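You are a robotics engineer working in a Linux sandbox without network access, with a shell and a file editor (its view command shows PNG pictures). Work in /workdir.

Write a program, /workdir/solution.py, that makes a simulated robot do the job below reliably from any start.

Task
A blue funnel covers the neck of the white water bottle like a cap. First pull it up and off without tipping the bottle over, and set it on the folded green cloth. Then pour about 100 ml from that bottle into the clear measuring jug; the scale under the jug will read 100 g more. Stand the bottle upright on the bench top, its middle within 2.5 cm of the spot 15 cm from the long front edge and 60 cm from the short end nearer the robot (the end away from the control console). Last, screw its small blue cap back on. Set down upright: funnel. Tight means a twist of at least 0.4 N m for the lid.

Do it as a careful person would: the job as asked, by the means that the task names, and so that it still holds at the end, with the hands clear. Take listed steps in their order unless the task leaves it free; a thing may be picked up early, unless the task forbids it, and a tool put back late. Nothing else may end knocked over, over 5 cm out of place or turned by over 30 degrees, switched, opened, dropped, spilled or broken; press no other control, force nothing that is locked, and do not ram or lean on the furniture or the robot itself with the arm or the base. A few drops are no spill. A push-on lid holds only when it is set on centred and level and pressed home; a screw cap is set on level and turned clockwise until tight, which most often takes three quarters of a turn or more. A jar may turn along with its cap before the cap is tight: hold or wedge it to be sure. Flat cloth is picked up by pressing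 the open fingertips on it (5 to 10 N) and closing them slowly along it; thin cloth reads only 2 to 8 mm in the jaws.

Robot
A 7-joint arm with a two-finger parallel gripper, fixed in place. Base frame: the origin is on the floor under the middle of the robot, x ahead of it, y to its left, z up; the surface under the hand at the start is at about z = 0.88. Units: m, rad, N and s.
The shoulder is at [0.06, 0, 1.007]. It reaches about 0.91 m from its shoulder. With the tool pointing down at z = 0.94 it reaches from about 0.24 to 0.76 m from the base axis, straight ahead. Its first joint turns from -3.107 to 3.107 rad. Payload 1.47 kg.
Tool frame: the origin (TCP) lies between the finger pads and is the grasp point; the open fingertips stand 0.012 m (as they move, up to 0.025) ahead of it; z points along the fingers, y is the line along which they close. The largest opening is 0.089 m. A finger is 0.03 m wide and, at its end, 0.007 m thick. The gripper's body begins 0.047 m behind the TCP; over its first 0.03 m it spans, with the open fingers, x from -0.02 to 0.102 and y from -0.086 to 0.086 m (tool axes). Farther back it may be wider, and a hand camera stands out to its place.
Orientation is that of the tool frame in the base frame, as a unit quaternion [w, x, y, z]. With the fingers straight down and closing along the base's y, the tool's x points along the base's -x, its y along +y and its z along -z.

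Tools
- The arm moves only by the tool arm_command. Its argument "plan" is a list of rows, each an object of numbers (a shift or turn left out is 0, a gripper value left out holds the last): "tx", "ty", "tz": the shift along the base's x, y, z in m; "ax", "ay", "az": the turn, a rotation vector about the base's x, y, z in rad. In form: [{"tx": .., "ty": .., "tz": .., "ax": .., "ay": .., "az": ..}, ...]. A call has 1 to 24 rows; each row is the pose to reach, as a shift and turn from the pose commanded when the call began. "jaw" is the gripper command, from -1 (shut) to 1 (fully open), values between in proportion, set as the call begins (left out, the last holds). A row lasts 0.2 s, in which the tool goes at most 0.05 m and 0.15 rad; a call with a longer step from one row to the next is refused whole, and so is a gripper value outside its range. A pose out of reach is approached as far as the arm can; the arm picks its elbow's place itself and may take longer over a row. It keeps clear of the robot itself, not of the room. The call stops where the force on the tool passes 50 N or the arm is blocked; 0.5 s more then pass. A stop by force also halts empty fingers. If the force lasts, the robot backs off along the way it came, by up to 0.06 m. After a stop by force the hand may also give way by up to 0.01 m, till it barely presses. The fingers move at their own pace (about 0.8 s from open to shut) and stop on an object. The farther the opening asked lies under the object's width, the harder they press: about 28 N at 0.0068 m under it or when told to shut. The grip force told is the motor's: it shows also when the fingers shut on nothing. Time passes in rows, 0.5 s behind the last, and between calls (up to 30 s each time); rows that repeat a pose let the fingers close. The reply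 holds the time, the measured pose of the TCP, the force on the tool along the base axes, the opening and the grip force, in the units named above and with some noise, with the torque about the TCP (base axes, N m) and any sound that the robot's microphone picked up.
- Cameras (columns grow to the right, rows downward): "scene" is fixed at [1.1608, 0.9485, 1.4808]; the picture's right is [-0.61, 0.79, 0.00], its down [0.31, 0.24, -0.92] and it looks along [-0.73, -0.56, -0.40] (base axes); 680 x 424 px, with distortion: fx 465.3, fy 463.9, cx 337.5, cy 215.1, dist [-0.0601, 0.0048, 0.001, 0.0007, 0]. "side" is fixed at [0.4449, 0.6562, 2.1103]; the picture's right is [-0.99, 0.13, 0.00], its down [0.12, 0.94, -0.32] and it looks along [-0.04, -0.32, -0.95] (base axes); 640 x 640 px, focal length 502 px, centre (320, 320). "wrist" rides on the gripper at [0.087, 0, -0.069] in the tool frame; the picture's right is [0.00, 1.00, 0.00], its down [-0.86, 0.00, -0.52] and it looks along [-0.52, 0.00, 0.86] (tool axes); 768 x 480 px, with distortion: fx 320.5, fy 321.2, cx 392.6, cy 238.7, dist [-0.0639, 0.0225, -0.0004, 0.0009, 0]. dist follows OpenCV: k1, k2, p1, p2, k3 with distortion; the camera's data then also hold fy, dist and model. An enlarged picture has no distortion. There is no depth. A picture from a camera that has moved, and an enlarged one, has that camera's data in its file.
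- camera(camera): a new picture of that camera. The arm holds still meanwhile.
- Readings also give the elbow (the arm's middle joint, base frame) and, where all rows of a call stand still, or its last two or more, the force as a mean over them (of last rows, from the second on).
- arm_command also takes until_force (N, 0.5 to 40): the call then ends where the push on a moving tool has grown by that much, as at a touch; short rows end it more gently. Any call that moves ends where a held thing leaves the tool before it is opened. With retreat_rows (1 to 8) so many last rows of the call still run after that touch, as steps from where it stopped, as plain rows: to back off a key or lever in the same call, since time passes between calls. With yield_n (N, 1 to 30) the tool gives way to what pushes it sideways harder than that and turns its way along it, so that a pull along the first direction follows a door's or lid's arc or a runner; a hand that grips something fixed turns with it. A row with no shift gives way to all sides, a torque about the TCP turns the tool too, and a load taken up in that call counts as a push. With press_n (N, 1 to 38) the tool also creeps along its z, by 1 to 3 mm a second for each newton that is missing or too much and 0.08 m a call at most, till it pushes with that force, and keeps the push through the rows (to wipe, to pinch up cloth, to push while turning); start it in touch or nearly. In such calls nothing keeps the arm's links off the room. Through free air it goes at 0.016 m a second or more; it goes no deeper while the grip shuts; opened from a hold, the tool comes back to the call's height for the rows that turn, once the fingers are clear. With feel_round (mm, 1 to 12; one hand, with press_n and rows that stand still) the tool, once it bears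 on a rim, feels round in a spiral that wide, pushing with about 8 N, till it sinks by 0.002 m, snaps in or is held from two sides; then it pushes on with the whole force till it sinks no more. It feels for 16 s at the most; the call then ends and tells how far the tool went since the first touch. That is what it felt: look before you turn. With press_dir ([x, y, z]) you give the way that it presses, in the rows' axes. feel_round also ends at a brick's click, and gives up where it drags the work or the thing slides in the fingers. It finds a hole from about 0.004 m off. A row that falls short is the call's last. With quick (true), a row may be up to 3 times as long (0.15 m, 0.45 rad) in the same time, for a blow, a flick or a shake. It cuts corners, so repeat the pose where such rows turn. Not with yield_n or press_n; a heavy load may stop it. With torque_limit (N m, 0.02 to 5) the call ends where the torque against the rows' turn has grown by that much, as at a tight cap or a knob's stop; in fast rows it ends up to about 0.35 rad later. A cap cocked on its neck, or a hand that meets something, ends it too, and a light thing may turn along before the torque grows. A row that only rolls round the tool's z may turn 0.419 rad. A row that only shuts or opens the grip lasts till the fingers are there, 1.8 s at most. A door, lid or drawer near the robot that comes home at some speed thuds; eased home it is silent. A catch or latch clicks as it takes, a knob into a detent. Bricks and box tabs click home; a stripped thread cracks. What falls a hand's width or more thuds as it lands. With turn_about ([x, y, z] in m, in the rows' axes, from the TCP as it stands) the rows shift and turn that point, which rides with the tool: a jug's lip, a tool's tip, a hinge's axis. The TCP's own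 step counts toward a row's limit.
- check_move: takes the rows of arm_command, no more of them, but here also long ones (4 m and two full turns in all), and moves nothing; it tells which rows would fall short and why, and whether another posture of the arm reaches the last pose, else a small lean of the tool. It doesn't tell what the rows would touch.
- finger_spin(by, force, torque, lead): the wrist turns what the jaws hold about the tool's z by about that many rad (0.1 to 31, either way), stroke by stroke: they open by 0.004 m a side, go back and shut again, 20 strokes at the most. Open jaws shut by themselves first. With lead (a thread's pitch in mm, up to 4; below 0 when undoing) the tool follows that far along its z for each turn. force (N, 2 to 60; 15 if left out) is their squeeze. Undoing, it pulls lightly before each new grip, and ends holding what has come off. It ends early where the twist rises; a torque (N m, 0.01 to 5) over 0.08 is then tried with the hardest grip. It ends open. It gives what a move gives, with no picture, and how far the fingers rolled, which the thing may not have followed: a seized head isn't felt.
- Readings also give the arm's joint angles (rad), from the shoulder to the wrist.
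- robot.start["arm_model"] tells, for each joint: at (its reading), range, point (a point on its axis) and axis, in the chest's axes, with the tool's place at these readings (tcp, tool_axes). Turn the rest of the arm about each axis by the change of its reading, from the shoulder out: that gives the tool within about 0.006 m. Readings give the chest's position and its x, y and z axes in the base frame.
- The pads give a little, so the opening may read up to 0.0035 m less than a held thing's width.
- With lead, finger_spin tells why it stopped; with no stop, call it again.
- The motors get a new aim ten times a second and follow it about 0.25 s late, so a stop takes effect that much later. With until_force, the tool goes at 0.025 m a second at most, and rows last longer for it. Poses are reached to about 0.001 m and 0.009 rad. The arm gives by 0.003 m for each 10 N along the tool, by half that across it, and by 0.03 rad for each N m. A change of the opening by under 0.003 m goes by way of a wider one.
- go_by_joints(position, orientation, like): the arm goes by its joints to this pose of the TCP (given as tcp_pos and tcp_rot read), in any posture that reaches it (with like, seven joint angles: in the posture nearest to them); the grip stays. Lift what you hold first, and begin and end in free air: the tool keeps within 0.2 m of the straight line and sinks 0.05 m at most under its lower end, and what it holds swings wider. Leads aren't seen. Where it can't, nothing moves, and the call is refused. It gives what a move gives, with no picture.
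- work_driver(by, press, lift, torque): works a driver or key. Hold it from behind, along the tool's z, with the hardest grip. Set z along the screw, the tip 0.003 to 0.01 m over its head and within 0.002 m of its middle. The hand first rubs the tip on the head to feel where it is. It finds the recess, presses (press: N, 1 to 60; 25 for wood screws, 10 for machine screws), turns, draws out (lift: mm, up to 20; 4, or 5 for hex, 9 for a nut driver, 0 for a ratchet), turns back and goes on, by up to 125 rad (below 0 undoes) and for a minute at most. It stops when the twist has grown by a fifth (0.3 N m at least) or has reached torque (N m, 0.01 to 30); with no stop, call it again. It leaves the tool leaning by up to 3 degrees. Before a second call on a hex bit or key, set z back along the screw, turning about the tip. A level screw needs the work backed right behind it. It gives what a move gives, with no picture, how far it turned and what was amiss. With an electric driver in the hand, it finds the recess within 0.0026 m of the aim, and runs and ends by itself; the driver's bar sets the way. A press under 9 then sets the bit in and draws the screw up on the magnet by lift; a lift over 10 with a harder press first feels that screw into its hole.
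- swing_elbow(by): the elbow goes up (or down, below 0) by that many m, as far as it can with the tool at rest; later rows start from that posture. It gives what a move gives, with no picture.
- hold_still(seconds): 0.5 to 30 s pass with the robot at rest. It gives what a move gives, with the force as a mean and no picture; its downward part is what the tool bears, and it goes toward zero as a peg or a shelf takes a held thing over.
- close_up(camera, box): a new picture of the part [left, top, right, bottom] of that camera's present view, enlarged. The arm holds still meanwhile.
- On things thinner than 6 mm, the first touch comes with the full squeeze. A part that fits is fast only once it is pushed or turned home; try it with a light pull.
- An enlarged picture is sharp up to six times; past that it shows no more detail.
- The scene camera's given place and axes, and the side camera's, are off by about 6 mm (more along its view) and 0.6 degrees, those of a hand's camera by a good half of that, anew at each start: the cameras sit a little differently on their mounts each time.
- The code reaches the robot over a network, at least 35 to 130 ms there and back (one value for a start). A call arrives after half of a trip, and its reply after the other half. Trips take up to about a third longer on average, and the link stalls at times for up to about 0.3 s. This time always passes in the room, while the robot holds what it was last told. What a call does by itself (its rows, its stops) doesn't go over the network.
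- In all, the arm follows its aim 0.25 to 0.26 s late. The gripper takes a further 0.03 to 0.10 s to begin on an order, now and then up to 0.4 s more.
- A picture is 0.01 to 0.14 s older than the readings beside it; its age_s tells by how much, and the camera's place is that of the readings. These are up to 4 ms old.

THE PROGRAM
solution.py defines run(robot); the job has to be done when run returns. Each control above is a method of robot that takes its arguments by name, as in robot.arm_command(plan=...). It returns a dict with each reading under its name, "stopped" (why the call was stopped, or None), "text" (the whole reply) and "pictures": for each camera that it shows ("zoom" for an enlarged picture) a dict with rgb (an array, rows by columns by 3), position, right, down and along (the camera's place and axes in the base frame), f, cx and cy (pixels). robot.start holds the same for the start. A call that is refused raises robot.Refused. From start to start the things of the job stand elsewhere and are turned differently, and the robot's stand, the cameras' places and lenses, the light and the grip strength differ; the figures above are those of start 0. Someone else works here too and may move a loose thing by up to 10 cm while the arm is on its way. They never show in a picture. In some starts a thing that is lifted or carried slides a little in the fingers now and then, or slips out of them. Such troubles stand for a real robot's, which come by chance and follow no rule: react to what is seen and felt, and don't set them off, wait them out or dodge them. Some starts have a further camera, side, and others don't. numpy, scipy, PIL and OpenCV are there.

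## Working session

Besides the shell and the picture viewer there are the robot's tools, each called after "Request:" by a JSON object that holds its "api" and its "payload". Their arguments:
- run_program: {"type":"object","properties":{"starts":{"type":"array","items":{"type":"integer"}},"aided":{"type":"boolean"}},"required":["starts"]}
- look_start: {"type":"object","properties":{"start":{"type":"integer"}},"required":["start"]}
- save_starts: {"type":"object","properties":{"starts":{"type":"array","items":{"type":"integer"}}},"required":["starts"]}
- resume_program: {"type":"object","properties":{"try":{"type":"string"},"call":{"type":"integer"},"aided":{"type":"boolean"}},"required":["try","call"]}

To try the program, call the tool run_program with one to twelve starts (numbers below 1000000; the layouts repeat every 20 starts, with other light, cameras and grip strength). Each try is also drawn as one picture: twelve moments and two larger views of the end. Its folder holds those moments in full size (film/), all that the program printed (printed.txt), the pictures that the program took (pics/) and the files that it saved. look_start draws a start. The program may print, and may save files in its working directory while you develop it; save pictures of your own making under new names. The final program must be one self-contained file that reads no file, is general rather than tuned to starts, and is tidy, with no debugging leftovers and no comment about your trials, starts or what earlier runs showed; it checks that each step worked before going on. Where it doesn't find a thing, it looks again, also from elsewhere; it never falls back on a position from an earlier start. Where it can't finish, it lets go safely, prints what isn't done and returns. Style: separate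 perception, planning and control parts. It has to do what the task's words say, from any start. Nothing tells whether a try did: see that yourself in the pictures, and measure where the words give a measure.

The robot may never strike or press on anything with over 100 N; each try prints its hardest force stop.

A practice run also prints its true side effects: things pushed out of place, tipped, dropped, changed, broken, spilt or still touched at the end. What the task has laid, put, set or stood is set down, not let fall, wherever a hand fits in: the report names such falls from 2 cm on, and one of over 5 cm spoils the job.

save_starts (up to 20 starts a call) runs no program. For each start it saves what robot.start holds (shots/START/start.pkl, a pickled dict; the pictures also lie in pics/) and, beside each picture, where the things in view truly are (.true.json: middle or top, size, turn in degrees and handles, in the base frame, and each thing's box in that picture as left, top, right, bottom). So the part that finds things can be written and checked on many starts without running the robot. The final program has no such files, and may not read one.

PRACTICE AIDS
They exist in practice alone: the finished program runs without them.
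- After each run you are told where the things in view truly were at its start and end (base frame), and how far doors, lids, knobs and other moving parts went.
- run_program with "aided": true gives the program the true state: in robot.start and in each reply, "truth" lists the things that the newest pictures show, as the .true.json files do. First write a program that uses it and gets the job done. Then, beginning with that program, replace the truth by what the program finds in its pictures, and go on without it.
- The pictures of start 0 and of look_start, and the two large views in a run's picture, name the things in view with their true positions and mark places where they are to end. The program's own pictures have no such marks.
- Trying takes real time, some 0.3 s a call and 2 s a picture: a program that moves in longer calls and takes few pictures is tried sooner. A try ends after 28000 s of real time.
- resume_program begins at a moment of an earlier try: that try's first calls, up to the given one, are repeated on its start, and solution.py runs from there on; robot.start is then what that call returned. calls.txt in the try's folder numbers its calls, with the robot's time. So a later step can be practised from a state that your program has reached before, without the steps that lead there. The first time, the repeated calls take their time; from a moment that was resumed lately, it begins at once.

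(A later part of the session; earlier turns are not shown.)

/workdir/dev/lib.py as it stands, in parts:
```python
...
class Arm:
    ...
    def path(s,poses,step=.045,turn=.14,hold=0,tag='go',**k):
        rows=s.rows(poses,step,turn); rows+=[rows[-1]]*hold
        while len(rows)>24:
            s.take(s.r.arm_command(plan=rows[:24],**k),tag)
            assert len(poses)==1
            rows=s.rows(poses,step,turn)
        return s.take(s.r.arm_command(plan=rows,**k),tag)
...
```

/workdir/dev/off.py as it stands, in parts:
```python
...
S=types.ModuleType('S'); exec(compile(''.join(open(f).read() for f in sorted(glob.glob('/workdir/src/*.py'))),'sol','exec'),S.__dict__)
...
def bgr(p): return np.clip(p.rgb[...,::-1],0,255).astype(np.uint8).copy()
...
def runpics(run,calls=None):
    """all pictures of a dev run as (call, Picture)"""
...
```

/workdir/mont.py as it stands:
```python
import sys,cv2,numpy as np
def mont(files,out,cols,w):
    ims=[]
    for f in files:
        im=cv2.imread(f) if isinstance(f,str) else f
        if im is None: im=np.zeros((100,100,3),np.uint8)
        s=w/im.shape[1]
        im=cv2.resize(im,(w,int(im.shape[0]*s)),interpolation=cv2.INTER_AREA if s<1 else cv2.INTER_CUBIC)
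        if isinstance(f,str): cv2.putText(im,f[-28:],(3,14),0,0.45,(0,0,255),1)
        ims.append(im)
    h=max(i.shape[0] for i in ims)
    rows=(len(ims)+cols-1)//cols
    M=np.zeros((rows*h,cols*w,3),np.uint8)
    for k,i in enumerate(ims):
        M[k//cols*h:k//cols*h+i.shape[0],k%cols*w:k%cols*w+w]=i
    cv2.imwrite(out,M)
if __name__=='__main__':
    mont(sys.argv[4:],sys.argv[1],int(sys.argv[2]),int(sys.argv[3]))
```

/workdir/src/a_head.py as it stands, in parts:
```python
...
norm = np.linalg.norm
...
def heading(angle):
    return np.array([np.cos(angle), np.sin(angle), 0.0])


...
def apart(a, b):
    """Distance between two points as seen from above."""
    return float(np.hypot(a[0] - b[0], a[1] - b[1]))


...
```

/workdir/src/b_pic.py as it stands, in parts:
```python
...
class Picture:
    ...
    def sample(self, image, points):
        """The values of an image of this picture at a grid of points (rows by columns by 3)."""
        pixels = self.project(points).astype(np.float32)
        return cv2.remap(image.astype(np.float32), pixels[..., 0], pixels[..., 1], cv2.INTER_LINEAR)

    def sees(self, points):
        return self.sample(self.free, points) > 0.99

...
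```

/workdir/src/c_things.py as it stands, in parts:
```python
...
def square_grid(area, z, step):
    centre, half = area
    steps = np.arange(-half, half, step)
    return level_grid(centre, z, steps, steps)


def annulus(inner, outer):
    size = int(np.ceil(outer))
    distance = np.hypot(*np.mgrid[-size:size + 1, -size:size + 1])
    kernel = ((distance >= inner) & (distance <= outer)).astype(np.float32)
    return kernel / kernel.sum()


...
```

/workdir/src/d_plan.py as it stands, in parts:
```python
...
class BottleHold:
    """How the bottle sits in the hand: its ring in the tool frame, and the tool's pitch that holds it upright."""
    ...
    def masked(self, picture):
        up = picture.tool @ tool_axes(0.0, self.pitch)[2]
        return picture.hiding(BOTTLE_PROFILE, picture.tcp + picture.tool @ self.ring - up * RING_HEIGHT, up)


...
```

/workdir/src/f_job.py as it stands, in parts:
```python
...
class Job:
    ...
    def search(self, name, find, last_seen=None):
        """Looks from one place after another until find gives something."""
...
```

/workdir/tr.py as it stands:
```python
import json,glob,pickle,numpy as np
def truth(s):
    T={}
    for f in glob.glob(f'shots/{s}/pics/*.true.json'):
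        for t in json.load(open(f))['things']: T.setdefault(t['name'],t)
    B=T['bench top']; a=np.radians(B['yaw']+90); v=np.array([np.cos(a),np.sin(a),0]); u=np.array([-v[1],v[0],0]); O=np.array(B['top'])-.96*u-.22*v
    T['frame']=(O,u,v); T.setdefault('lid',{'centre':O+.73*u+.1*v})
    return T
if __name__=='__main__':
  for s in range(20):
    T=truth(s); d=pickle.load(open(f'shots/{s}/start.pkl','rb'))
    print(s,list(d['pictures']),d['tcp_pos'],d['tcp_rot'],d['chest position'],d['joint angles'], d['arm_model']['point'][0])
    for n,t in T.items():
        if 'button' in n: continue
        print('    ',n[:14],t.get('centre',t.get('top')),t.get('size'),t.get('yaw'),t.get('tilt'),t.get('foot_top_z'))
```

```bash
cd /workdir; python3 dev/rep.py 038; awk '/== pick_bottle/{f=1} f' runs/038_start1015/log.txt | grep -v "check every\|camera$\|== enter\|hold_ 0" | cut -c1-170 | sed -n 1,150p
```

```text
038_start1015 scale ['262', '262'] 21 probes 1 ['0.14@21', '0.45@5'] ring [(68, 80, -4, 0), (192, 73, -6, 5), (204, 70, -10, 10), (259, 65, -13, 12)]
      83:pour_water the jug is not seen from the bottle
      115:pick_bottle the bottle is not held at its full width
      156:pour_water the jug is not seen from the bottle
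038_start1026 scale ['262', '258'] 19 probes 1 ['0.14@20', '0.45@5'] ring [(69, 81, -5, 2)]
038_start1029 scale ['262', '261'] 19 probes 2 ['0.14@20', '0.45 no', '0.44@4'] ring [(68, 79, -4, 1), (144, 68, -9, 7)]
      176:set_cap_on the cap has slid in the fingers
038_start109 scale ['262', '258'] 22 probes 3 ['0.14@20', '0.45 no', '0.44@3'] ring [(68, 79, -2, 2), (70, 49, 2, 4), (96, 82, -2, 2), (179, 78, -7, 6)]
      70:pick_bottle the bottle has slid down in the fingers
038_start3003 scale ['261', '259'] 20 probes 1 ['0.14@21', '0.45@7'] ring [(68, 80, -4, 2), (70, 52, 3, 4), (96, 82, -6, 2), (172, 76, -9, 5)]
      70:pick_bottle the bottle has slid down in the fingers
038_start3004 scale ['263', '258'] 19 probes 2 ['0.14@20', '0.45@5'] ring [(71, 81, -4, 3)]
038_start3007 scale ['261', '260'] 21 probes 3 ['0.14@20', '0.45@6'] ring [(68, 80, -5, 3)]
038_start3009 scale ['262', '257'] 19 probes 1 ['0.14@20', '0.45@5'] ring [(68, 80, -4, 1), (144, 77, -6, 3)]
      179:set_cap_on the cap has slid in the fingers
== pick_bottle
 56 go_by 0  113.6  [0.3753, 0.2275, 1.1895] F [0.6, -0.2, 0.0] T [0.02, -0.03, 0.04] lean  w 0.089 q [ 0.4 -0.4  0.8  2.3 -1.2  1.5  1.9] 
   way 1.12 [ 0.4 -0.4  0.7  2.3 -1.2  1.5  1.9] 
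   > find_bottle [0.4703 0.164  0.88  ]
 60 arm_c 4  116.6  [0.3755, 0.2262, 1.1006] F [0.09, -0.46, -0.48] T [-0.04, 0.0, -0.02] lean  w 0.0884 q [ 0.4 -0.3  0.9  2.4 -1.2  1.6  2.2] 
   > find_bottle [0.4707 0.1637 0.88  ]
 62 arm_c 24 {'until_force': 2.5} 122.3  [0.4026, 0.2076, 0.9848] F [-0.1, 0.1, -0.4] T [0.02, -0.04, 0.0] lean  w 0.0884 q [ 0.3  0.   0.9  2.5 -1.4  1.6  2.5] 
 63 arm_c 4 {'until_force': 2.5} 123.7  [0.4044, 0.2066, 0.9756] F [0.14, 0.09, -0.04] T [-0.02, -0.02, 0.02] lean  w 0.0884 q [ 0.3  0.1  0.9  2.5 -1.4  1.7  2.6] 
   > find_bottle [0.4726 0.1626 0.88  ]
 65 arm_c 18 {'until_force': 2.5} 128.3  [0.4692, 0.1643, 0.9704] F [-0.24, -0.05, -0.34] T [-0.01, 0.0, 0.02] lean  w 0.0884 q [ 0.2  0.1  0.8  2.5 -1.6  1.5  2.6] 
 66 arm_c 3 {'jaw': -1.0} 130.0  [0.4694, 0.1645, 0.9699] F [0.13, 0.14, 0.17] T [-0.07, 0.03, 0.0] lean  w 0.0687 q [ 0.2  0.1  0.8  2.5 -1.6  1.5  2.6] 
     TRUTH rinse water bottle [0.47, 0.164, 0.974] yaw 41.0 tilt 0
   > find_held_ring (array([ 0.0804,  0.0009, -0.0043]), np.float64(0.0042851814100189345))
 69 arm_c 3  133.6  [0.4692, 0.1651, 0.9995] F [0.25, 0.24, -4.36] T [0.01, -0.05, -0.03] lean  w 0.0687 q [ 0.2 -0.   0.8  2.5 -1.5  1.5  2.5] 
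     TRUTH rinse water bottle [0.47, 0.165, 1.004] yaw 41.0 tilt 0
   > find_held_ring (array([ 0.0804,  0.0008, -0.0044]), np.float64(0.004194291469238142))
 71 arm_c 3  136.6  [0.4697, 0.1642, 1.0284] F [0.0, 0.23, -4.2] T [0.01, -0.01, -0.05] lean  w 0.0687 q [ 0.2 -0.1  0.8  2.5 -1.5  1.4  2.4] 
     TRUTH rinse water bottle [0.47, 0.164, 1.032] yaw 41.0 tilt 0
   > find_held_ring (array([ 0.0803,  0.0005, -0.0044]), np.float64(0.004015295132391152))
 73 arm_c 3  139.6  [0.4693, 0.1642, 1.0578] F [-0.19, 0.24, -4.36] T [0.01, 0.0, 0.0] lean  w 0.0687 q [ 0.2 -0.2  0.7  2.5 -1.5  1.3  2.3] 
     TRUTH rinse water bottle [0.47, 0.164, 1.062] yaw 41.0 tilt 0
   > find_held_ring (array([ 0.0803,  0.0009, -0.0043]), np.float64(0.004422089738596392))
 75 arm_c 3  142.7  [0.4694, 0.1655, 1.0858] F [-0.34, 0.07, -4.13] T [0.02, 0.0, 0.05] lean  w 0.0687 q [ 0.2 -0.3  0.7  2.5 -1.4  1.3  2.2] 
     TRUTH rinse water bottle [0.47, 0.165, 1.09] yaw 41.0 tilt 0
   > find_held_ring (array([ 0.0804,  0.0009, -0.0042]), np.float64(0.0036650320516203572))
 77 arm_c 4  145.2  [0.4696, 0.1641, 1.1154] F [-0.51, 0.27, -4.09] T [0.02, -0.06, -0.01] lean  w 0.0687 q [ 0.2 -0.4  0.7  2.4 -1.4  1.3  2.1] 
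     TRUTH rinse water bottle [0.47, 0.164, 1.119] yaw 41.0 tilt 0
   > find_held_ring (array([ 0.0804,  0.0008, -0.0042]), np.float64(0.004219277372254573))
 79 arm_c 3  147.8  [0.4688, 0.1638, 1.1454] F [0.06, -0.34, -3.83] T [-0.02, -0.04, -0.02] lean  w 0.0687 q [ 0.2 -0.4  0.6  2.4 -1.4  1.3  2. ] 
     TRUTH rinse water bottle [0.469, 0.164, 1.149] yaw 41.0 tilt 0
   > find_held_ring (array([ 0.0802,  0.0005, -0.0044]), np.float64(0.004024279794567228))
== choose
   way 1.14 [ 0.2 -0.4  0.6  2.4 -1.4  1.3  2. ] (-65, 28)
 82 arm_c 7  152.4  [0.5103, 0.0504, 1.1463] F [0.27, -0.33, -4.01] T [-0.03, 0.0, 0.01] lean  w 0.0687 q [ 0.1 -0.5  0.4  2.5 -1.6  1.   2.1] 
     TRUTH rinse water bottle [0.511, 0.05, 1.15] yaw 38.0 tilt 0
   > find_held_ring (array([ 0.0804,  0.0011, -0.0045]), np.float64(0.0032495873164377844))
   > find_jug None
!! pour_water the jug is not seen from the bottle
== let_go
 84 arm_c 10  156.3  [0.4694, 0.1641, 1.1761] F [-0.09, 0.16, -4.51] T [0.02, -0.03, -0.02] lean  w 0.0687 q [ 0.2 -0.4  0.6  2.4 -1.3  1.2  2. ] 
     TRUTH rinse water bottle [0.47, 0.164, 1.18] yaw 41.0 tilt 0
 85 arm_c 24 {'until_force': 3.0} 161.8  [0.4689, 0.1645, 1.0591] F [0.1, 0.4, -4.1] T [0.01, -0.05, -0.03] lean  w 0.0687 q [ 0.2 -0.2  0.7  2.5 -1.4  1.3  2.3] 
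     TRUTH rinse water bottle [0.469, 0.164, 1.059] yaw 41.0 tilt 2
 86 arm_c 8 {'until_force': 3.0} 164.1  [0.4683, 0.1642, 1.0205] F [-0.7, 0.7, -3.7] T [0.01, -0.03, 0.01] lean  w 0.0687 q [ 0.2 -0.1  0.8  2.5 -1.5  1.4  2.4] 
     TRUTH rinse water bottle [0.468, 0.164, 1.02] yaw 41.0 tilt 2
 87 arm_c 24 {'until_force': 3.0} 169.7 stopped in row 24: the force on the tool changed [0.4682, 0.1646, 0.9752] F [0.8, 0.3, -4.4] T [-0.04, 0.0, 0.01] lean  w 0.0687 q
     TRUTH rinse water bottle [0.468, 0.164, 0.975] yaw 41.0 tilt 2
 88 arm_c 3 {'jaw': 1.0} 171.3  [0.4683, 0.1646, 0.9752] F [-0.03, -0.04, -0.64] T [0.01, -0.01, 0.04] lean  w 0.0887 q [ 0.2  0.1  0.8  2.5 -1.6  1.5  2.5] 
     TRUTH rinse water bottle [0.472, 0.162, 0.974] yaw 41.0 tilt 0
 89 arm_c 4  172.8  [0.4018, 0.2083, 0.9819] F [-0.2, 0.3, 0.1] T [0.0, 0.01, 0.0] lean  w 0.0887 q [ 0.3  0.1  0.9  2.5 -1.4  1.7  2.5] 
 91 arm_c 7  174.9  [0.4022, 0.2084, 1.182] F [-0.02, -0.19, 0.26] T [0.0, 0.03, -0.01] lean  w 0.0887 q [ 0.3 -0.5  0.7  2.3 -1.2  1.4  1.9] 
 92 arm_c 3 {'jaw': 1.0} 176.2  [0.4023, 0.2085, 1.1817] F [0.11, 0.02, 0.13] T [-0.04, 0.01, 0.0] lean  w 0.0887 q [ 0.3 -0.5  0.7  2.3 -1.2  1.4  1.9] 
== pour_water
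== search jug on its scale
 93 go_by 0  179.4  [0.374, -0.1105, 1.2508] F [-0.1, 0.2, 0.1] T [0.02, 0.0, -0.01] lean  w 0.0887 q [-0.3 -0.8 -0.   2.  -0.   1.3  0. ] 
   way 2.86 [-0.3 -0.8 -0.   2.   0.   1.3 -0. ] 
   > find_jug [ 0.4864 -0.1496  1.043 ]
 96 close_up
   > find_display (array([ 0.3833, -0.1509,  0.898 ]), np.float64(4.713502582364841))
   > read_scale 160
== search bottle
 97 go_by 0  182.8  [0.3107, 0.0992, 1.1816] F [0.4, -0.1, -0.5] T [0.0, -0.06, -0.02] lean  w 0.0887 q [ 0.4 -1.1  0.   2.4  0.   1.3 -0. ] 
   way 2.81 [ 0.4 -1.1 -0.   2.4  0.   1.3 -0. ] 
   > find_bottle [0.472  0.1625 0.88  ]
== pick_bottle
 100 go_by 0  189.6  [0.3769, 0.2258, 1.19] F [-0.2, -0.5, -0.2] T [0.01, 0.07, 0.0] lean  w 0.0887 q [ 0.4 -0.4  0.8  2.3 -1.2  1.5  1.9] 
   way 1.12 [ 0.4 -0.4  0.7  2.3 -1.2  1.5  1.9] 
   > find_bottle [0.4718 0.1616 0.88  ]
 104 arm_c 5  192.7  [0.3775, 0.2249, 1.0983] F [0.21, 0.17, -0.27] T [0.0, -0.01, -0.01] lean  w 0.0887 q [ 0.4 -0.3  0.9  2.4 -1.2  1.6  2.2] 
   > find_bottle [0.4723 0.1612 0.88  ]
 106 arm_c 24 {'until_force': 2.5} 198.4  [0.4042, 0.2056, 0.9871] F [-1.0, 0.3, 0.5] T [-0.02, 0.04, 0.0] lean  w 0.0887 q [ 0.3  0.   0.9  2.5 -1.4  1.6  2.5] 
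 107 arm_c 4 {'until_force': 2.5} 199.9  [0.4063, 0.2036, 0.9773] F [0.13, -0.11, -0.03] T [0.04, -0.02, -0.01] lean  w 0.0887 q [ 0.3  0.1  0.9  2.5 -1.4  1.7  2.5] 
   > find_bottle [0.4737 0.1606 0.88  ]
 109 arm_c 18 {'until_force': 2.5} 204.8  [0.4702, 0.163, 0.9703] F [0.21, 0.1, 0.36] T [0.02, -0.03, 0.02] lean  w 0.0887 q [ 0.2  0.1  0.8  2.5 -1.6  1.5  2.6] 
 110 arm_c 3 {'jaw': -1.0} 206.4  [0.4703, 0.1631, 0.9703] F [0.18, 0.23, 0.09] T [-0.01, -0.03, -0.02] lean  w 0.0691 q [ 0.2  0.1  0.8  2.5 -1.6  1.5  2.6] 
   > find_held_ring (array([ 0.0799,  0.0005, -0.0036]), np.float64(0.0015815694209523417))
 113 arm_c 3  209.7  [0.4698, 0.1623, 0.9997] F [-0.06, 0.4, -4.1] T [0.03, -0.02, 0.03] lean  w 0.0691 q [ 0.2 -0.   0.8  2.5 -1.5  1.4  2.5] 
     TRUTH rinse water bottle [0.471, 0.162, 1.004] yaw 41.0 tilt 0
   > find_held_ring (array([ 0.0803,  0.0005, -0.0037]), np.float64(0.002665966366556241))
 115 arm_c 3  212.2  [0.4701, 0.1641, 1.0306] F [-0.84, -0.07, 0.99] T [-0.06, -0.04, -0.02] lean  w 0.0593 q [ 0.2 -0.1  0.8  2.5 -1.5  1.4  2.4] 
     TRUTH rinse water bottle [0.485, 0.155, 0.974] yaw 40.0 tilt 0
!! pick_bottle the bottle is not held at its full width
!! pour_water the bottle is not held at its full width
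== let_go
 116 arm_c 3 {'until_force': 3.0} 213.2 stopped in row 2: the force on the tool changed  [0.4699, 0.1642, 1.0311] F [0.0, 0.5, 1.7] T [0.01, 0.0, 0.03] lean  w 0.0588 q [
 117 arm_c 3 {'jaw': 1.0} 214.8  [0.47, 0.1642, 1.0302] F [0.16, -0.08, 0.36] T [-0.01, -0.01, 0.01] lean  w 0.0883 q [ 0.2 -0.1  0.8  2.5 -1.5  1.4  2.4] 
 118 arm_c 4  216.3  [0.4044, 0.2081, 1.0371] F [0.2, 0.5, 0.0] T [-0.03, -0.02, 0.01] lean  w 0.0883 q [ 0.3 -0.2  0.9  2.5 -1.3  1.5  2.4] 
 120 arm_c 6  218.2  [0.4044, 0.2081, 1.1814] F [-0.02, -0.3, 0.5] T [0.02, 0.0, 0.01] lean  w 0.0883 q [ 0.3 -0.5  0.7  2.3 -1.2  1.4  1.9] 
 121 arm_c 3 {'jaw': 1.0} 219.5  [0.4045, 0.2081, 1.1812] F [-0.13, -0.16, 0.02] T [0.0, 0.0, 0.0] lean  w 0.0883 q [ 0.3 -0.5  0.7  2.3 -1.2  1.4  1.9] 
== pour_water
== search jug on its scale
 122 go_by 0  222.6  [0.3731, -0.1097, 1.2513] F [0.3, 1.0, 0.9] T [-0.04, -0.04, 0.02] lean  w 0.0883 q [-0.3 -0.8 -0.   2.  -0.   1.3  0. ] 
   way 2.87 [-0.3 -0.8 -0.   2.   0.   1.3 -0. ] 
   > find_jug [ 0.4863 -0.1498  1.043 ]
 125 close_up
   > find_display (array([ 0.3837, -0.1505,  0.898 ]), np.float64(4.713513397035506))
   > read_scale 160
== search bottle
 126 go_by 0  226.0  [0.3107, 0.0981, 1.182] F [0.1, 1.5, -0.1] T [0.01, 0.04, 0.0] lean  w 0.0883 q [ 0.4 -1.1  0.   2.4  0.   1.3 -0. ] 
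   way 2.81 [ 0.4 -1.1 -0.   2.4  0.   1.3 -0. ] 
   > find_bottle [0.4849 0.1545 0.88  ]
== pick_bottle
 129 go_by 0  233.1  [0.392, 0.2203, 1.1898] F [-0.1, 0.5, -0.2] T [0.0, 0.0, 0.02] lean  w 0.0883 q [ 0.4 -0.4  0.8  2.3 -1.2  1.5  1.9] 
   way 1.12 [ 0.4 -0.4  0.7  2.3 -1.2  1.5  1.9] 
   > find_bottle [0.4848 0.1539 0.88  ]
 133 arm_c 5  236.3  [0.3918, 0.2189, 1.0999] F [-0.09, -0.09, -0.47] T [-0.01, 0.01, -0.01] lean  w 0.0883 q [ 0.3 -0.3  0.9  2.4 -1.2  1.6  2.2] 
   > find_bottle [0.4852 0.1536 0.88  ]
 135 arm_c 24 {'until_force': 2.5} 242.0  [0.4186, 0.2004, 0.9852] F [0.2, 0.2, 0.5] T [-0.03, 0.0, -0.01] lean  w 0.0883 q [ 0.3  0.1  0.9  2.5 -1.4  1.7  2.5] 
 136 arm_c 4 {'until_force': 2.5} 243.5  [0.4202, 0.1987, 0.9761] F [-0.16, 0.06, 0.08] T [0.01, -0.03, 0.01] lean  w 0.0883 q [ 0.3  0.1  0.9  2.5 -1.4  1.7  2.6] 
   > find_bottle [0.4875 0.1519 0.88  ]
 138 arm_c 18 {'until_force': 2.5} 248.1  [0.4845, 0.1544, 0.9696] F [0.35, -0.38, 0.29] T [0.02, 0.01, -0.02] lean  w 0.0883 q [ 0.2  0.1  0.8  2.5 -1.6  1.5  2.6] 
 139 arm_c 3 {'jaw': -1.0} 249.8  [0.4847, 0.1546, 0.9698] F [0.07, 0.16, 0.08] T [0.16, -0.07, -0.01] lean  w 0.0689 q [ 0.2  0.1  0.8  2.5 -1.6  1.5  2.5] 
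   > find_held_ring (array([ 0.0805,  0.0003, -0.0048]), np.float64(0.004842872722160573))
 142 arm_c 3  252.9  [0.4845, 0.1545, 0.9991] F [-0.24, 0.16, -4.3] T [-0.01, -0.01, -0.02] lean  w 0.0689 q [ 0.1 -0.   0.8  2.5 -1.6  1.5  2.5] 
     TRUTH rinse water bottle [0.484, 0.155, 1.003] yaw 40.0 tilt 0
   > find_held_ring (array([ 0.0805,  0.0008, -0.005 ]), np.float64(0.00435997290236775))
 144 arm_c 3  255.3  [0.4855, 0.1547, 1.028] F [0.15, 0.13, -4.19] T [0.0, -0.01, -0.02] lean  w 0.0689 q [ 0.1 -0.1  0.7  2.5 -1.5  1.4  2.4] 
     TRUTH rinse water bottle [0.485, 0.155, 1.032] yaw 40.0 tilt 0
   > find_held_ring (array([ 0.0804,  0.0008, -0.0047]), np.float64(0.00493740416411227))
 146 arm_c 3  258.0  [0.485, 0.1538, 1.058] F [0.14, -0.32, -4.37] T [-0.02, 0.02, 0.0] lean  w 0.0689 q [ 0.2 -0.2  0.7  2.5 -1.5  1.3  2.3] 
     TRUTH rinse water bottle [0.485, 0.154, 1.062] yaw 40.0 tilt 0
   > find_held_ring (array([ 0.0806,  0.0006, -0.0052]), np.float64(0.005358486720297263))
 148 arm_c 3  260.9  [0.4837, 0.1556, 1.0867] F [0.04, -0.41, -4.34] T [0.0, 0.03, 0.0] lean  w 0.0689 q [ 0.2 -0.3  0.7  2.4 -1.5  1.3  2.2] 
     TRUTH rinse water bottle [0.483, 0.156, 1.091] yaw 40.0 tilt 0
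   > find_held_ring (array([ 0.0803,  0.0006, -0.0049]), np.float64(0.005215622858491894))
 150 arm_c 3  264.6  [0.4848, 0.154, 1.1154] F [0.2, -0.03, -4.03] T [-0.04, -0.05, -0.01] lean  w 0.0689 q [ 0.2 -0.3  0.7  2.4 -1.4  1.3  2.1] 
     TRUTH rinse water bottle [0.485, 0.154, 1.12] yaw 40.0 tilt 0
   > find_held_ring (array([ 0.0802,  0.0006, -0.0046]), np.float64(0.0040373257233154445))
 152 arm_c 3  267.5  [0.485, 0.1554, 1.1447] F [-0.01, -0.55, -3.79] T [0.03, 0.0, -0.01] lean  w 0.0689 q [ 0.2 -0.4  0.6  2.4 -1.4  1.3  2.1] 
     TRUTH rinse water bottle [0.485, 0.156, 1.149] yaw 40.0 tilt 0
   > find_held_ring (array([ 0.0805,  0.0007, -0.0048]), np.float64(0.003869242789713733))
== choose
   way 1.13 [ 0.2 -0.4  0.6  2.4 -1.4  1.3  2.1] (-65, 28)
 155 arm_c 6  272.1  [0.5087, 0.0497, 1.1456] F [0.23, -0.36, -4.39] T [0.0, 0.03, 0.02] lean  w 0.0689 q [ 0.1 -0.5  0.4  2.5 -1.6  1.   2.1] 
     TRUTH rinse water bottle [0.509, 0.05, 1.15] yaw 38.0 tilt 0
   > find_held_ring (array([ 0.0804,  0.0008, -0.0043]), np.float64(0.0051514786282163185))
   > find_jug None
!! pour_water the jug is not seen from the bottle
== let_go
 157 arm_c 9  275.9  [0.4855, 0.1552, 1.1754] F [-0.17, -0.03, -4.78] T [0.02, -0.01, 0.0] lean  w 0.0689 q [ 0.2 -0.4  0.6  2.3 -1.4  1.2  2. ] 
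     TRUTH rinse water bottle [0.485, 0.155, 1.18] yaw 40.0 tilt 0
 158 arm_c 24 {'until_force': 3.0} 281.4  [0.4848, 0.1544, 1.0588] F [0.1, 0.6, -6.1] T [-0.03, -0.01, 0.0] lean  w 0.0689 q [ 0.1 -0.2  0.7  2.5 -1.5  1.3  2.3] 
     TRUTH rinse water bottle [0.485, 0.155, 1.063] yaw 40.0 tilt 0
 159 arm_c 8 {'until_force': 3.0} 283.6  [0.4845, 0.1537, 1.0199] F [1.5, -0.6, -5.6] T [0.01, 0.03, 0.01] lean  w 0.0689 q [ 0.1 -0.1  0.8  2.5 -1.5  1.4  2.4] 
     TRUTH rinse water bottle [0.484, 0.154, 1.024] yaw 40.0 tilt 0
 160 arm_c 24 {'until_force': 3.0} 289.1  [0.4842, 0.1538, 0.9719] F [0.0, 0.4, -4.0] T [0.03, 0.01, 0.0] lean  w 0.0689 q [ 0.2  0.1  0.8  2.5 -1.6  1.5  2.5] 
     TRUTH rinse water bottle [0.484, 0.154, 0.976] yaw 40.0 tilt 0
 161 arm_c 9 {'until_force': 3.0} 290.4 stopped in row 4: the force on the tool changed  [0.4844, 0.1539, 0.97] F [0.6, 0.1, -3.3] T [-0.06, 0.01, 0.0] lean  w 0.0689 q [
     TRUTH rinse water bottle [0.484, 0.154, 0.974] yaw 40.0 tilt 0
 162 arm_c 3 {'jaw': 1.0} 292.1  [0.4844, 0.1539, 0.9699] F [0.18, -0.06, -0.59] T [0.0, -0.01, 0.0] lean  w 0.0884 q [ 0.2  0.1  0.8  2.5 -1.6  1.5  2.6] 
```

```bash
cd /workdir; grep -n "find_jug\|way .* (" runs/038_start1015/log.txt | cut -c1-120; ls runs/038_start1015/pics | grep wrist.png | tr '\n' ' '; echo; cat dev/off.py | head -50; grep -c "find_jug None" runs/*/log.txt | grep -v ":0"; grep -l "jug is not seen" runs/*/printed.txt
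```

```text
96:   > find_jug [ 0.487  -0.1501  1.043 ]
154:   way 1.14 [ 0.2 -0.4  0.6  2.4 -1.4  1.3  2. ] (-65, 28)
159:   > find_jug None
183:   > find_jug [ 0.4864 -0.1496  1.043 ]
236:   > find_jug [ 0.4863 -0.1498  1.043 ]
293:   way 1.13 [ 0.2 -0.4  0.6  2.4 -1.4  1.3  2.1] (-65, 28)
298:   > find_jug None
323:   > find_jug [ 0.4867 -0.1494  1.043 ]
381:   way 0.82 [ 0.2 -0.4  0.6  2.4 -1.4  1.3  2. ] (-55, 28)
386:   > find_jug [ 0.4884 -0.1494  1.043 ]
000_wrist.png 003_wrist.png 007_wrist.png 010_wrist.png 014_wrist.png 018_wrist.png 021_wrist.png 025_wrist.png 028_wrist.png 033_wrist.png 035_wrist.png 038_wrist.png 048_wrist.png 056_wrist.png 062_wrist.png 067_wrist.png 072_wrist.png 074_wrist.png 078_wrist.png 083_wrist.png 085_wrist.png 087_wrist.png 090_wrist.png 092_wrist.png 094_wrist.png 097_wrist.png 100_wrist.png 115_wrist.png 119_wrist.png 124_wrist.png 126_wrist.png 130_wrist.png 134_wrist.png 136_wrist.png 148_wrist.png 152_wrist.png 156_wrist.png 159_wrist.png 162_wrist.png 167_wrist.png 169_wrist.png 171_wrist.png 173_wrist.png 175_wrist.png 178_wrist.png 180_wrist.png 183_wrist.png 198_wrist.png 202_wrist.png 206_wrist.png 209_wrist.png 212_wrist.png 216_wrist.png 219_wrist.png 221_wrist.png 223_wrist.png 225_wrist.png 227_wrist.png 229_wrist.png 232_wrist.png 236_wrist.png 294_wrist.png 300_wrist.png 303_wrist.png 307_wrist.png 318_wrist.png 388_wrist.png 
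"""offline helpers: load recorded pictures as solution Pictures"""
import sys,glob,json,pickle,cv2,numpy as np,types,time
sys.path.insert(0,'/workdir')
np.set_printoptions(precision=4,suppress=True,linewidth=200)
from tr import truth
from mont import mont
S=types.ModuleType('S'); exec(compile(''.join(open(f).read() for f in sorted(glob.glob('/workdir/src/*.py'))),'sol','exec'),S.__dict__)
from scipy.spatial.transform import Rotation as Rot
def reply(f,p,R,w=.0889):
    d=json.load(open(f.replace('.png','.json'))); d['rgb']=cv2.imread(f)[...,::-1].copy(); q=Rot.from_matrix(R).as_quat()
    return dict(tcp_pos=p,tcp_rot=[q[3],*q[:3]],gripper_width=w,pictures={'wrist':d})
CM=np.array([[0,1,0],[-.8558,0,-.5174],[-.5174,0,.8558]]).T
def loadpic(f,mount,w=.0889,balance=None):
    d=json.load(open(f.replace('.png','.json'))); A=np.array([d['right'],d['down'],d['along']]).T
    u,_,v=np.linalg.svd(A@CM.T); R=u@v; p=np.array(d['position'])-R@[.087,0,-.0695]
    r=reply(f,p,R,w); return S.Picture(r['pictures']['wrist'],r,mount,balance)
ST=[22,24,25,27,28,31,32,34,37,39]
def survey(s):
    m=np.zeros(6); return [loadpic(f,m) for f in sorted(glob.glob(f'/workdir/runs/014_start{s}/pics/*_wrist.png'))]
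def bgr(p): return np.clip(p.rgb[...,::-1],0,255).astype(np.uint8).copy()
ST2=[22,24,25,27,34,37,39]
def axes(d):
    u,_,v=np.linalg.svd(np.array([d['right'],d['down'],d['along']]).T); return u@v
def data(s):
    L,T=pickle.load(open(f'/workdir/runs/015_start{s}/data.pkl','rb')); m=np.zeros(6); D={}; last=None
    p0,R0=S.pose_of(L[0][1]); d0=L[0][1]['pictures']['wrist']; Rm=R0.T@axes(d0); tm=R0.T@(d0['position']-p0)
    for tag,r in L:
        d=r['pictures']['zoom' if tag=='zoom' else 'wrist']; R=axes(d)@Rm.T; q=Rot.from_matrix(R).as_quat()
        p=S.Picture(d,dict(tcp_pos=d['position']-R@tm,tcp_rot=[q[3],*q[:3]],gripper_width=.0889),m,last.balance if tag=='zoom' else None)
        last=p; D.setdefault(tag,[]).append(p)
    return D
def runpics(run,calls=None):
    """all pictures of a dev run as (call, Picture)"""
    meta=pickle.load(open(f'/workdir/runs/{run}/meta.pkl','rb'))
    files=[f'/workdir/runs/{run}/pics/000_wrist.png']+sorted(f for f in glob.glob(f'/workdir/runs/{run}/pics/*.png') if '/000_' not in f)
    out=[]; M=meta[-1][2].copy()
    if len(M)==6:
        A=[];b=[]
        for (n,rd,m,bal),f in list(zip(meta,files))[:7]:
            p,R=S.pose_of(rd); A.append(np.hstack([R,np.eye(3)])); b.append(p-json.load(open(f.replace('.png','.json')))['position'])
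        M=np.r_[M,np.linalg.lstsq(np.vstack(A),np.concatenate(b),rcond=.02)[0][3:]]
    for (n,rd,m,bal),f in zip(meta,files):
        if calls is not None and n not in calls: continue
        d=json.load(open(f.replace('.png','.json'))); d['rgb']=cv2.imread(f)[...,::-1].copy()
        p=S.Picture(d,rd,M,bal if 'zoom' in f else None); p.call=n; p.file=f; out.append(p)
    return out
runs/038_start1015/log.txt:2
runs/038_start1015/printed.txt
```

```bash
cd /workdir; cat > dev/jugscore.py <<'E'
import sys,re; sys.path.insert(0,'/workdir/dev')
from off import *
def score(pictures, near):
    step, plate_z = 0.002, S.BENCH_Z + S.SCALE_HEIGHT
    total, visible = 0.0, 0.0; parts=[]
    for z, radius in ((plate_z + S.JUG_HEIGHT, S.JUG_RADIUS - 0.001), (plate_z + 0.003, S.JUG_FOOT_RADIUS - 0.001)):
        grid = S.square_grid((near, 0.12 + S.JUG_RADIUS), z, step)
        ring = S.annulus(radius / step - 1.2, radius / step + 1.2)
        rows, columns = np.indices(ring.shape) - len(ring) // 2
        facing = np.exp(2j * np.arctan2(rows, columns)) * ring
        for picture in pictures:
            gy, gx = np.gradient(cv2.GaussianBlur(picture.sample(picture.grey, grid), (0, 0), 0.7))
            seen = cv2.erode(picture.sees(grid).astype(np.float32), np.ones((5, 5), np.uint8))
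            edge = (gx + 1j * gy) ** 2 / (gx ** 2 + gy ** 2 + 4) * seen
            t=cv2.filter2D(edge.real, -1, facing.real) + cv2.filter2D(edge.imag, -1, facing.imag); v=cv2.filter2D(seen, -1, ring)
            total = total + t; visible = visible + v; parts.append((t,v))
    sc = total / np.maximum(visible, 1.0)
    cell = np.unravel_index(sc.argmax(), sc.shape)
    far=np.linalg.norm(grid[...,:2]-grid[cell][:2],axis=-1)>.02
    return grid[cell],sc[cell],sc[far].max(),[(round(float(t[cell]),2),round(float(v[cell]),2)) for t,v in parts]
ims=[]
for run in sorted(sum([glob.glob(f'/workdir/runs/{a}*') for a in sys.argv[1:]],[])):
    try: L=open(run+'/log.txt').read().split('\n')
    except Exception: continue
    n=0; disp=None; todo=[]
    for i,l in enumerate(L):
        k=re.match(r' (\d+) ',l)
        if k: n=int(k[1])
        k=re.search(r'find_display \(array\(\[(.*?)\]\), np.float64\((.*?)\)',l)
        if k: disp=(np.array(eval(k[1])),float(k[2]))
        if 'find_jug' in l and 'held_ring' in L[i-1]:
            k=re.search(r'held_ring \(array\(\[(.*?)\]\), np.float64\((.*?)\)',L[i-1])
            way=[x for x in L[:i] if x.startswith('   way')][-1]
            todo.append((n,disp,np.array(eval(k[1])),way[way.rfind('('):]))
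    for n,disp,ring,way in todo:
        p=runpics(run.split('/')[-1],[n])[0]
        p2=S.BottleHold(ring,S.BOTTLE_GRIP_PITCH).masked(p)
        near=disp[0]+S.DISPLAY_TO_PLATE*S.heading(disp[1]+np.pi/2)
        r=score([p2],near)
        print(run[14:],n,way,np.round(r[0][:2]-near[:2],3),round(float(r[1]),2),'next',round(float(r[2]),2),r[3])
        if r[1]<.6 or '1015' in run:
            im=bgr(p); im[p2.free==0]//=2; ims.append(im)
if ims: cv2.imwrite('/workdir/v/jugs.png',np.vstack([np.hstack((ims+[ims[0]*0]*3)[i:i+2]) for i in range(0,min(len(ims),6),2)]))
E
python3 dev/jugscore.py 038 028 026
```

```text
Traceback (most recent call last):
  File "/workdir/dev/jugscore.py", line 36, in <module>
    p=runpics(run.split('/')[-1],[n])[0]
      ~~~~~~~^^^^^^^^^^^^^^^^^^^^^^^^
  File "/workdir/dev/off.py", line 40, in runpics
    p,R=S.pose_of(rd); A.append(np.hstack([R,np.eye(3)])); b.append(p-json.load(open(f.replace('.png','.json')))['position'])
                                                                                ~~~~^^^^^^^^^^^^^^^^^^^^^^^^^^^
FileNotFoundError: [Errno 2] No such file or directory: '/workdir/runs/026_start108/pics/000_wrist.json'
```

View /workdir/v/jugs.png

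```text
The path /workdir/v/jugs.png does not exist. Please provide a valid path.
```

```bash
cd /workdir; python3 dev/jugscore.py 038 028; df -h /workdir | tail -1
```

```text
/dev/vda        252G  3.4G   78G   5% /Traceback (most recent call last):
  File "/workdir/dev/jugscore.py", line 36, in <module>
    p=runpics(run.split('/')[-1],[n])[0]
      ~~~~~~~~~~~~~~~~~~~~~~~~~~~~~~~^^^
IndexError: list index out of range
```

View /workdir/v/jugs.png

```text
The path /workdir/v/jugs.png does not exist. Please provide a valid path.
```

```bash
cd /workdir; for r in 028_start419 033_start4720 038_start1015 038_start109; do ls runs/$r/pics 2>/dev/null| wc -l; done; ls runs | grep 028 | tr '\n' ' '; python3 dev/jugscore.py 038
```

```text
0
138
198
152
028_start203 028_start306 028_start327 028_start398 028_start440 028_start461 028_start483 028_start505 028_start530 028_start551 028_start573 028_start596 033_start1028 038_start1015 83 (-65, 28) [0.019 0.001] 0.48 next 0.18 [(0.48, 0.61), (-0.0, 0.0)]
038_start1015 156 (-65, 28) [0.019 0.001] 0.48 next 0.17 [(0.48, 0.59), (-0.0, -0.0)]
038_start1015 201 (-55, 28) [0.019 0.001] 0.53 next 0.19 [(0.53, 0.64), (-0.0, 0.0)]
038_start1026 84 (-55, 28) [0.019 0.001] 0.6 next 0.24 [(0.6, 0.72), (0.0, -0.0)]
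038_start1029 83 (-45, 28) [0.013 0.015] 0.59 next 0.19 [(0.59, 0.66), (0.0, 0.0)]
038_start109 111 (-45, 28) [0.011 0.013] 0.59 next 0.2 [(0.59, 0.74), (-0.0, 0.0)]
038_start3003 111 (-35, 36) [0.013 0.013] 0.53 next 0.2 [(0.53, 0.64), (0.0, -0.0)]
038_start3004 86 (-25, 40) [ 0.017 -0.001] 0.6 next 0.26 [(0.6, 0.71), (0.0, 0.0)]
038_start3007 83 (-35, 36) [0.011 0.013] 0.64 next 0.29 [(0.64, 0.74), (-0.0, 0.0)]
038_start3009 83 (-45, 28) [0.015 0.015] 0.65 next 0.22 [(0.65, 0.7), (-0.0, 0.0)]
```

View /workdir/v/jugs.png

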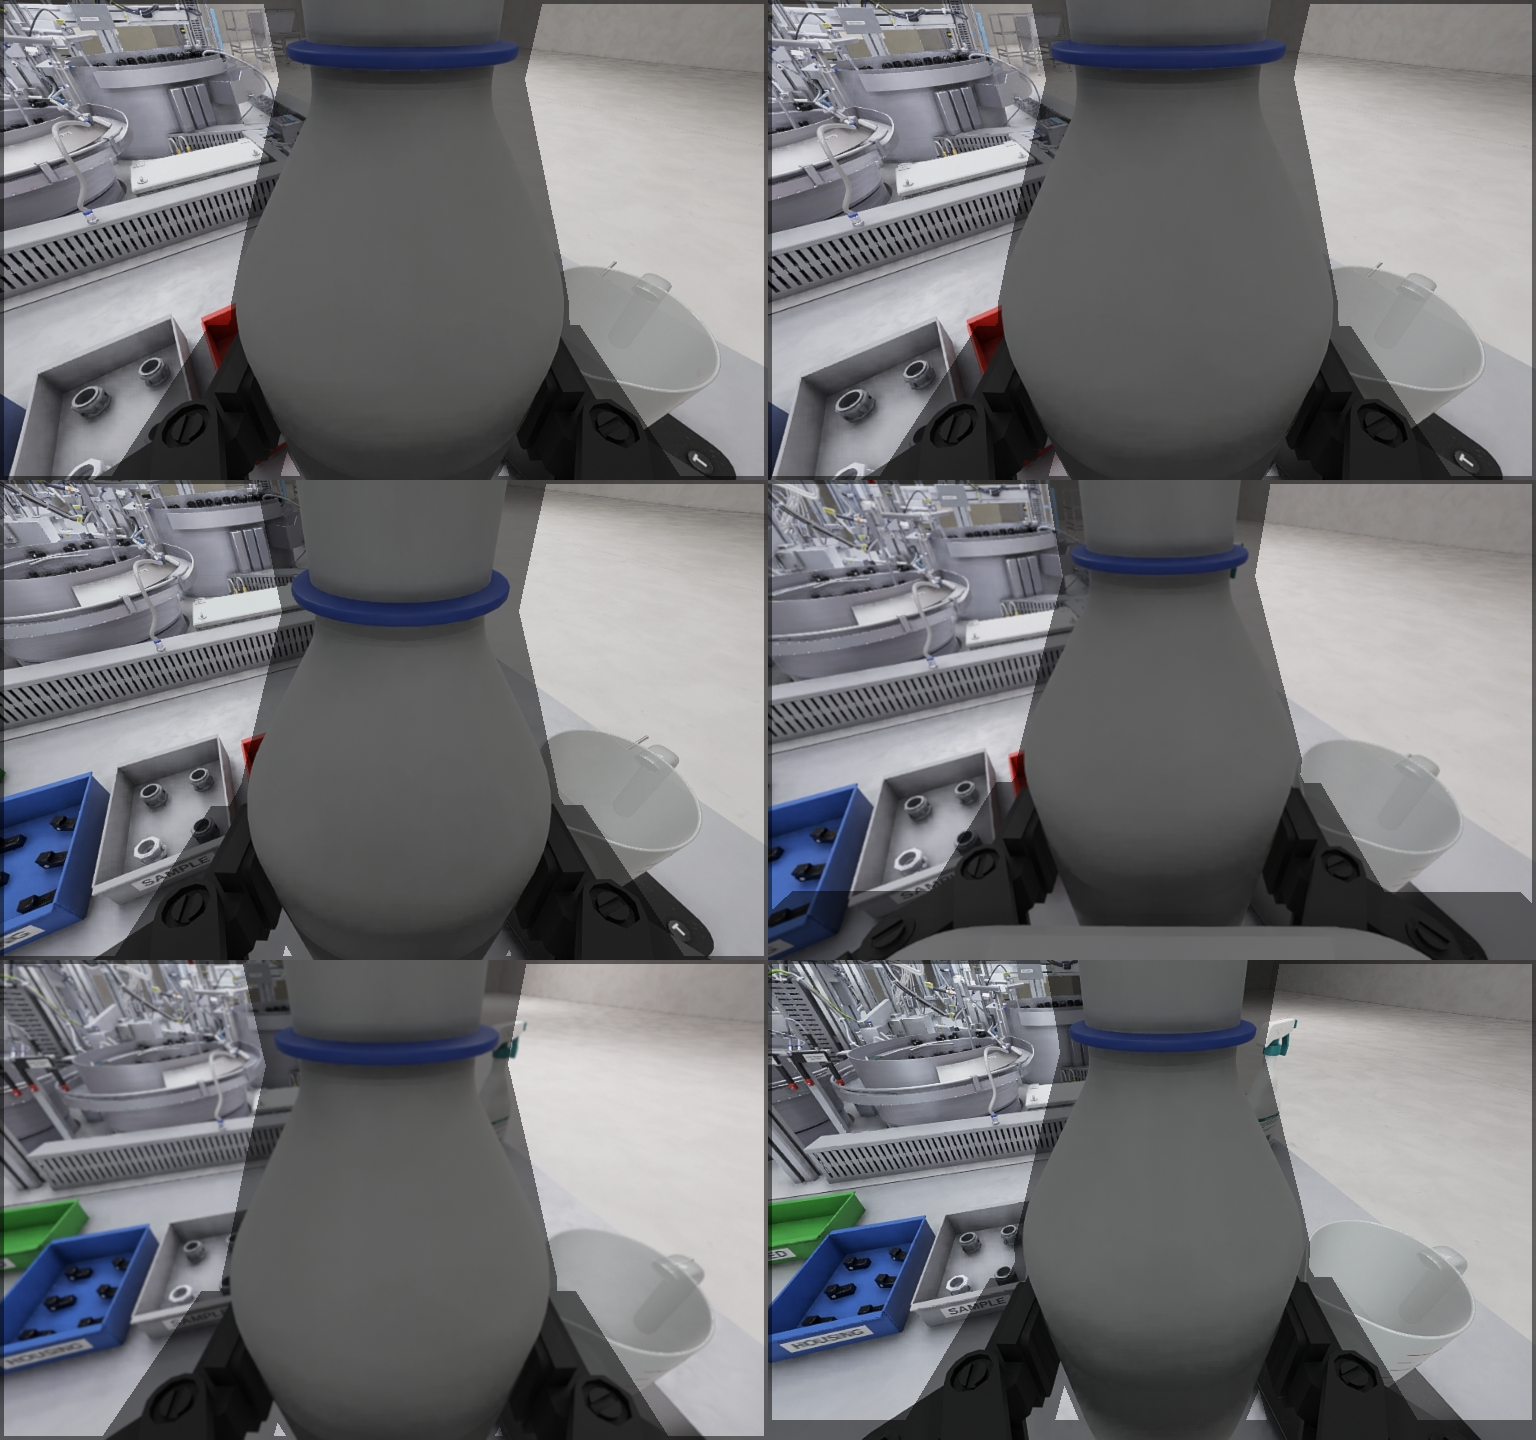

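```bash
cd /workdir; cat > dev/jugscore2.py <<'E'
import sys,re; sys.path.insert(0,'/workdir/dev')
a=sys.argv[1:]; sys.argv=sys.argv[:1]
exec(open('/workdir/dev/jugscore.py').read().split('ims=[]')[0])
for run in sorted(sum([glob.glob(f'/workdir/runs/{x}*') for x in a],[])):
    L=open(run+'/log.txt').read()
    k=re.search(r'find_display \(array\(\[(.*?)\]\), np.float64\((.*?)\)',L); disp=(np.array(eval(k[1])),float(k[2]))
    near=disp[0]+S.DISPLAY_TO_PLATE*S.heading(disp[1]+np.pi/2)
    P=[p for p in runpics(run.split('/')[-1],range(0,58)) if 'zoom' not in p.file]
    out=[]
    for p in P:
        r=score([p],near); ok=S.apart(r[0],near+.018*S.heading(disp[1]+np.pi/2)*1)<.02
        out.append(f"{r[1]:.2f}/{r[2]:.2f}" if ok else f"(x {r[1]:.2f})")
    print(run[14:],' '.join(out))
E
python3 dev/jugscore2.py 038
```

```text
038_start1015 0.68/0.19 0.85/0.35 (x 0.31) 0.76/0.33 0.70/0.27 (x 0.25) (x 0.30) (x 0.06) 0.72/0.27 0.67/0.27 0.64/0.29 0.40/0.27 (x 0.00) (x 0.00) 0.84/0.39 0.67/0.44
038_start1026 0.63/0.26 0.72/0.37 (x 0.37) 0.80/0.39 0.63/0.28 (x 0.23) 0.61/0.35 (x 0.00) 0.76/0.47 0.76/0.34 0.76/0.34 0.77/0.30 (x 0.00) (x 0.00) 0.85/0.33 0.65/0.36
038_start1029 (x 0.35) 0.69/0.29 0.70/0.39 0.78/0.27 0.72/0.22 0.43/0.27 0.72/0.32 (x 0.18) 0.71/0.28 0.71/0.30 0.71/0.30 0.69/0.33 (x 0.08) (x 0.00) 0.85/0.29 (x 0.33)
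038_start109 (x 0.37) 0.72/0.26 0.74/0.34 0.76/0.28 0.72/0.20 0.42/0.26 0.71/0.31 (x 0.17) 0.77/0.28 0.72/0.28 0.71/0.29 0.69/0.32 (x 0.06) (x 0.00) 0.82/0.32 (x 0.41)
038_start3003 0.67/0.39 0.66/0.35 0.74/0.39 0.77/0.27 0.74/0.23 0.77/0.41 0.64/0.31 (x 0.25) 0.72/0.27 0.73/0.32 0.73/0.33 0.72/0.34 (x 0.07) (x 0.00) 0.84/0.32 0.74/0.31
038_start3004 0.58/0.31 0.83/0.36 (x 0.00) 0.81/0.22 0.75/0.22 (x 0.00) (x 0.27) (x 0.25) 0.75/0.30 0.77/0.34 0.79/0.32 0.72/0.31 (x 0.14) (x 0.00) 0.84/0.32
038_start3007 0.71/0.26 0.74/0.42 0.72/0.32 0.76/0.32 0.77/0.29 0.77/0.29 0.69/0.26 (x 0.27) 0.74/0.30 0.73/0.25 0.73/0.27 0.70/0.36 (x 0.25) (x 0.00) 0.86/0.26 0.73/0.43
038_start3009 0.68/0.40 0.70/0.28 0.72/0.39 0.78/0.29 0.74/0.23 0.44/0.29 0.74/0.33 (x 0.24) 0.73/0.30 0.61/0.31 0.68/0.29 (x 0.37) (x 0.09) (x 0.00) 0.85/0.29 (x 0.37)
```

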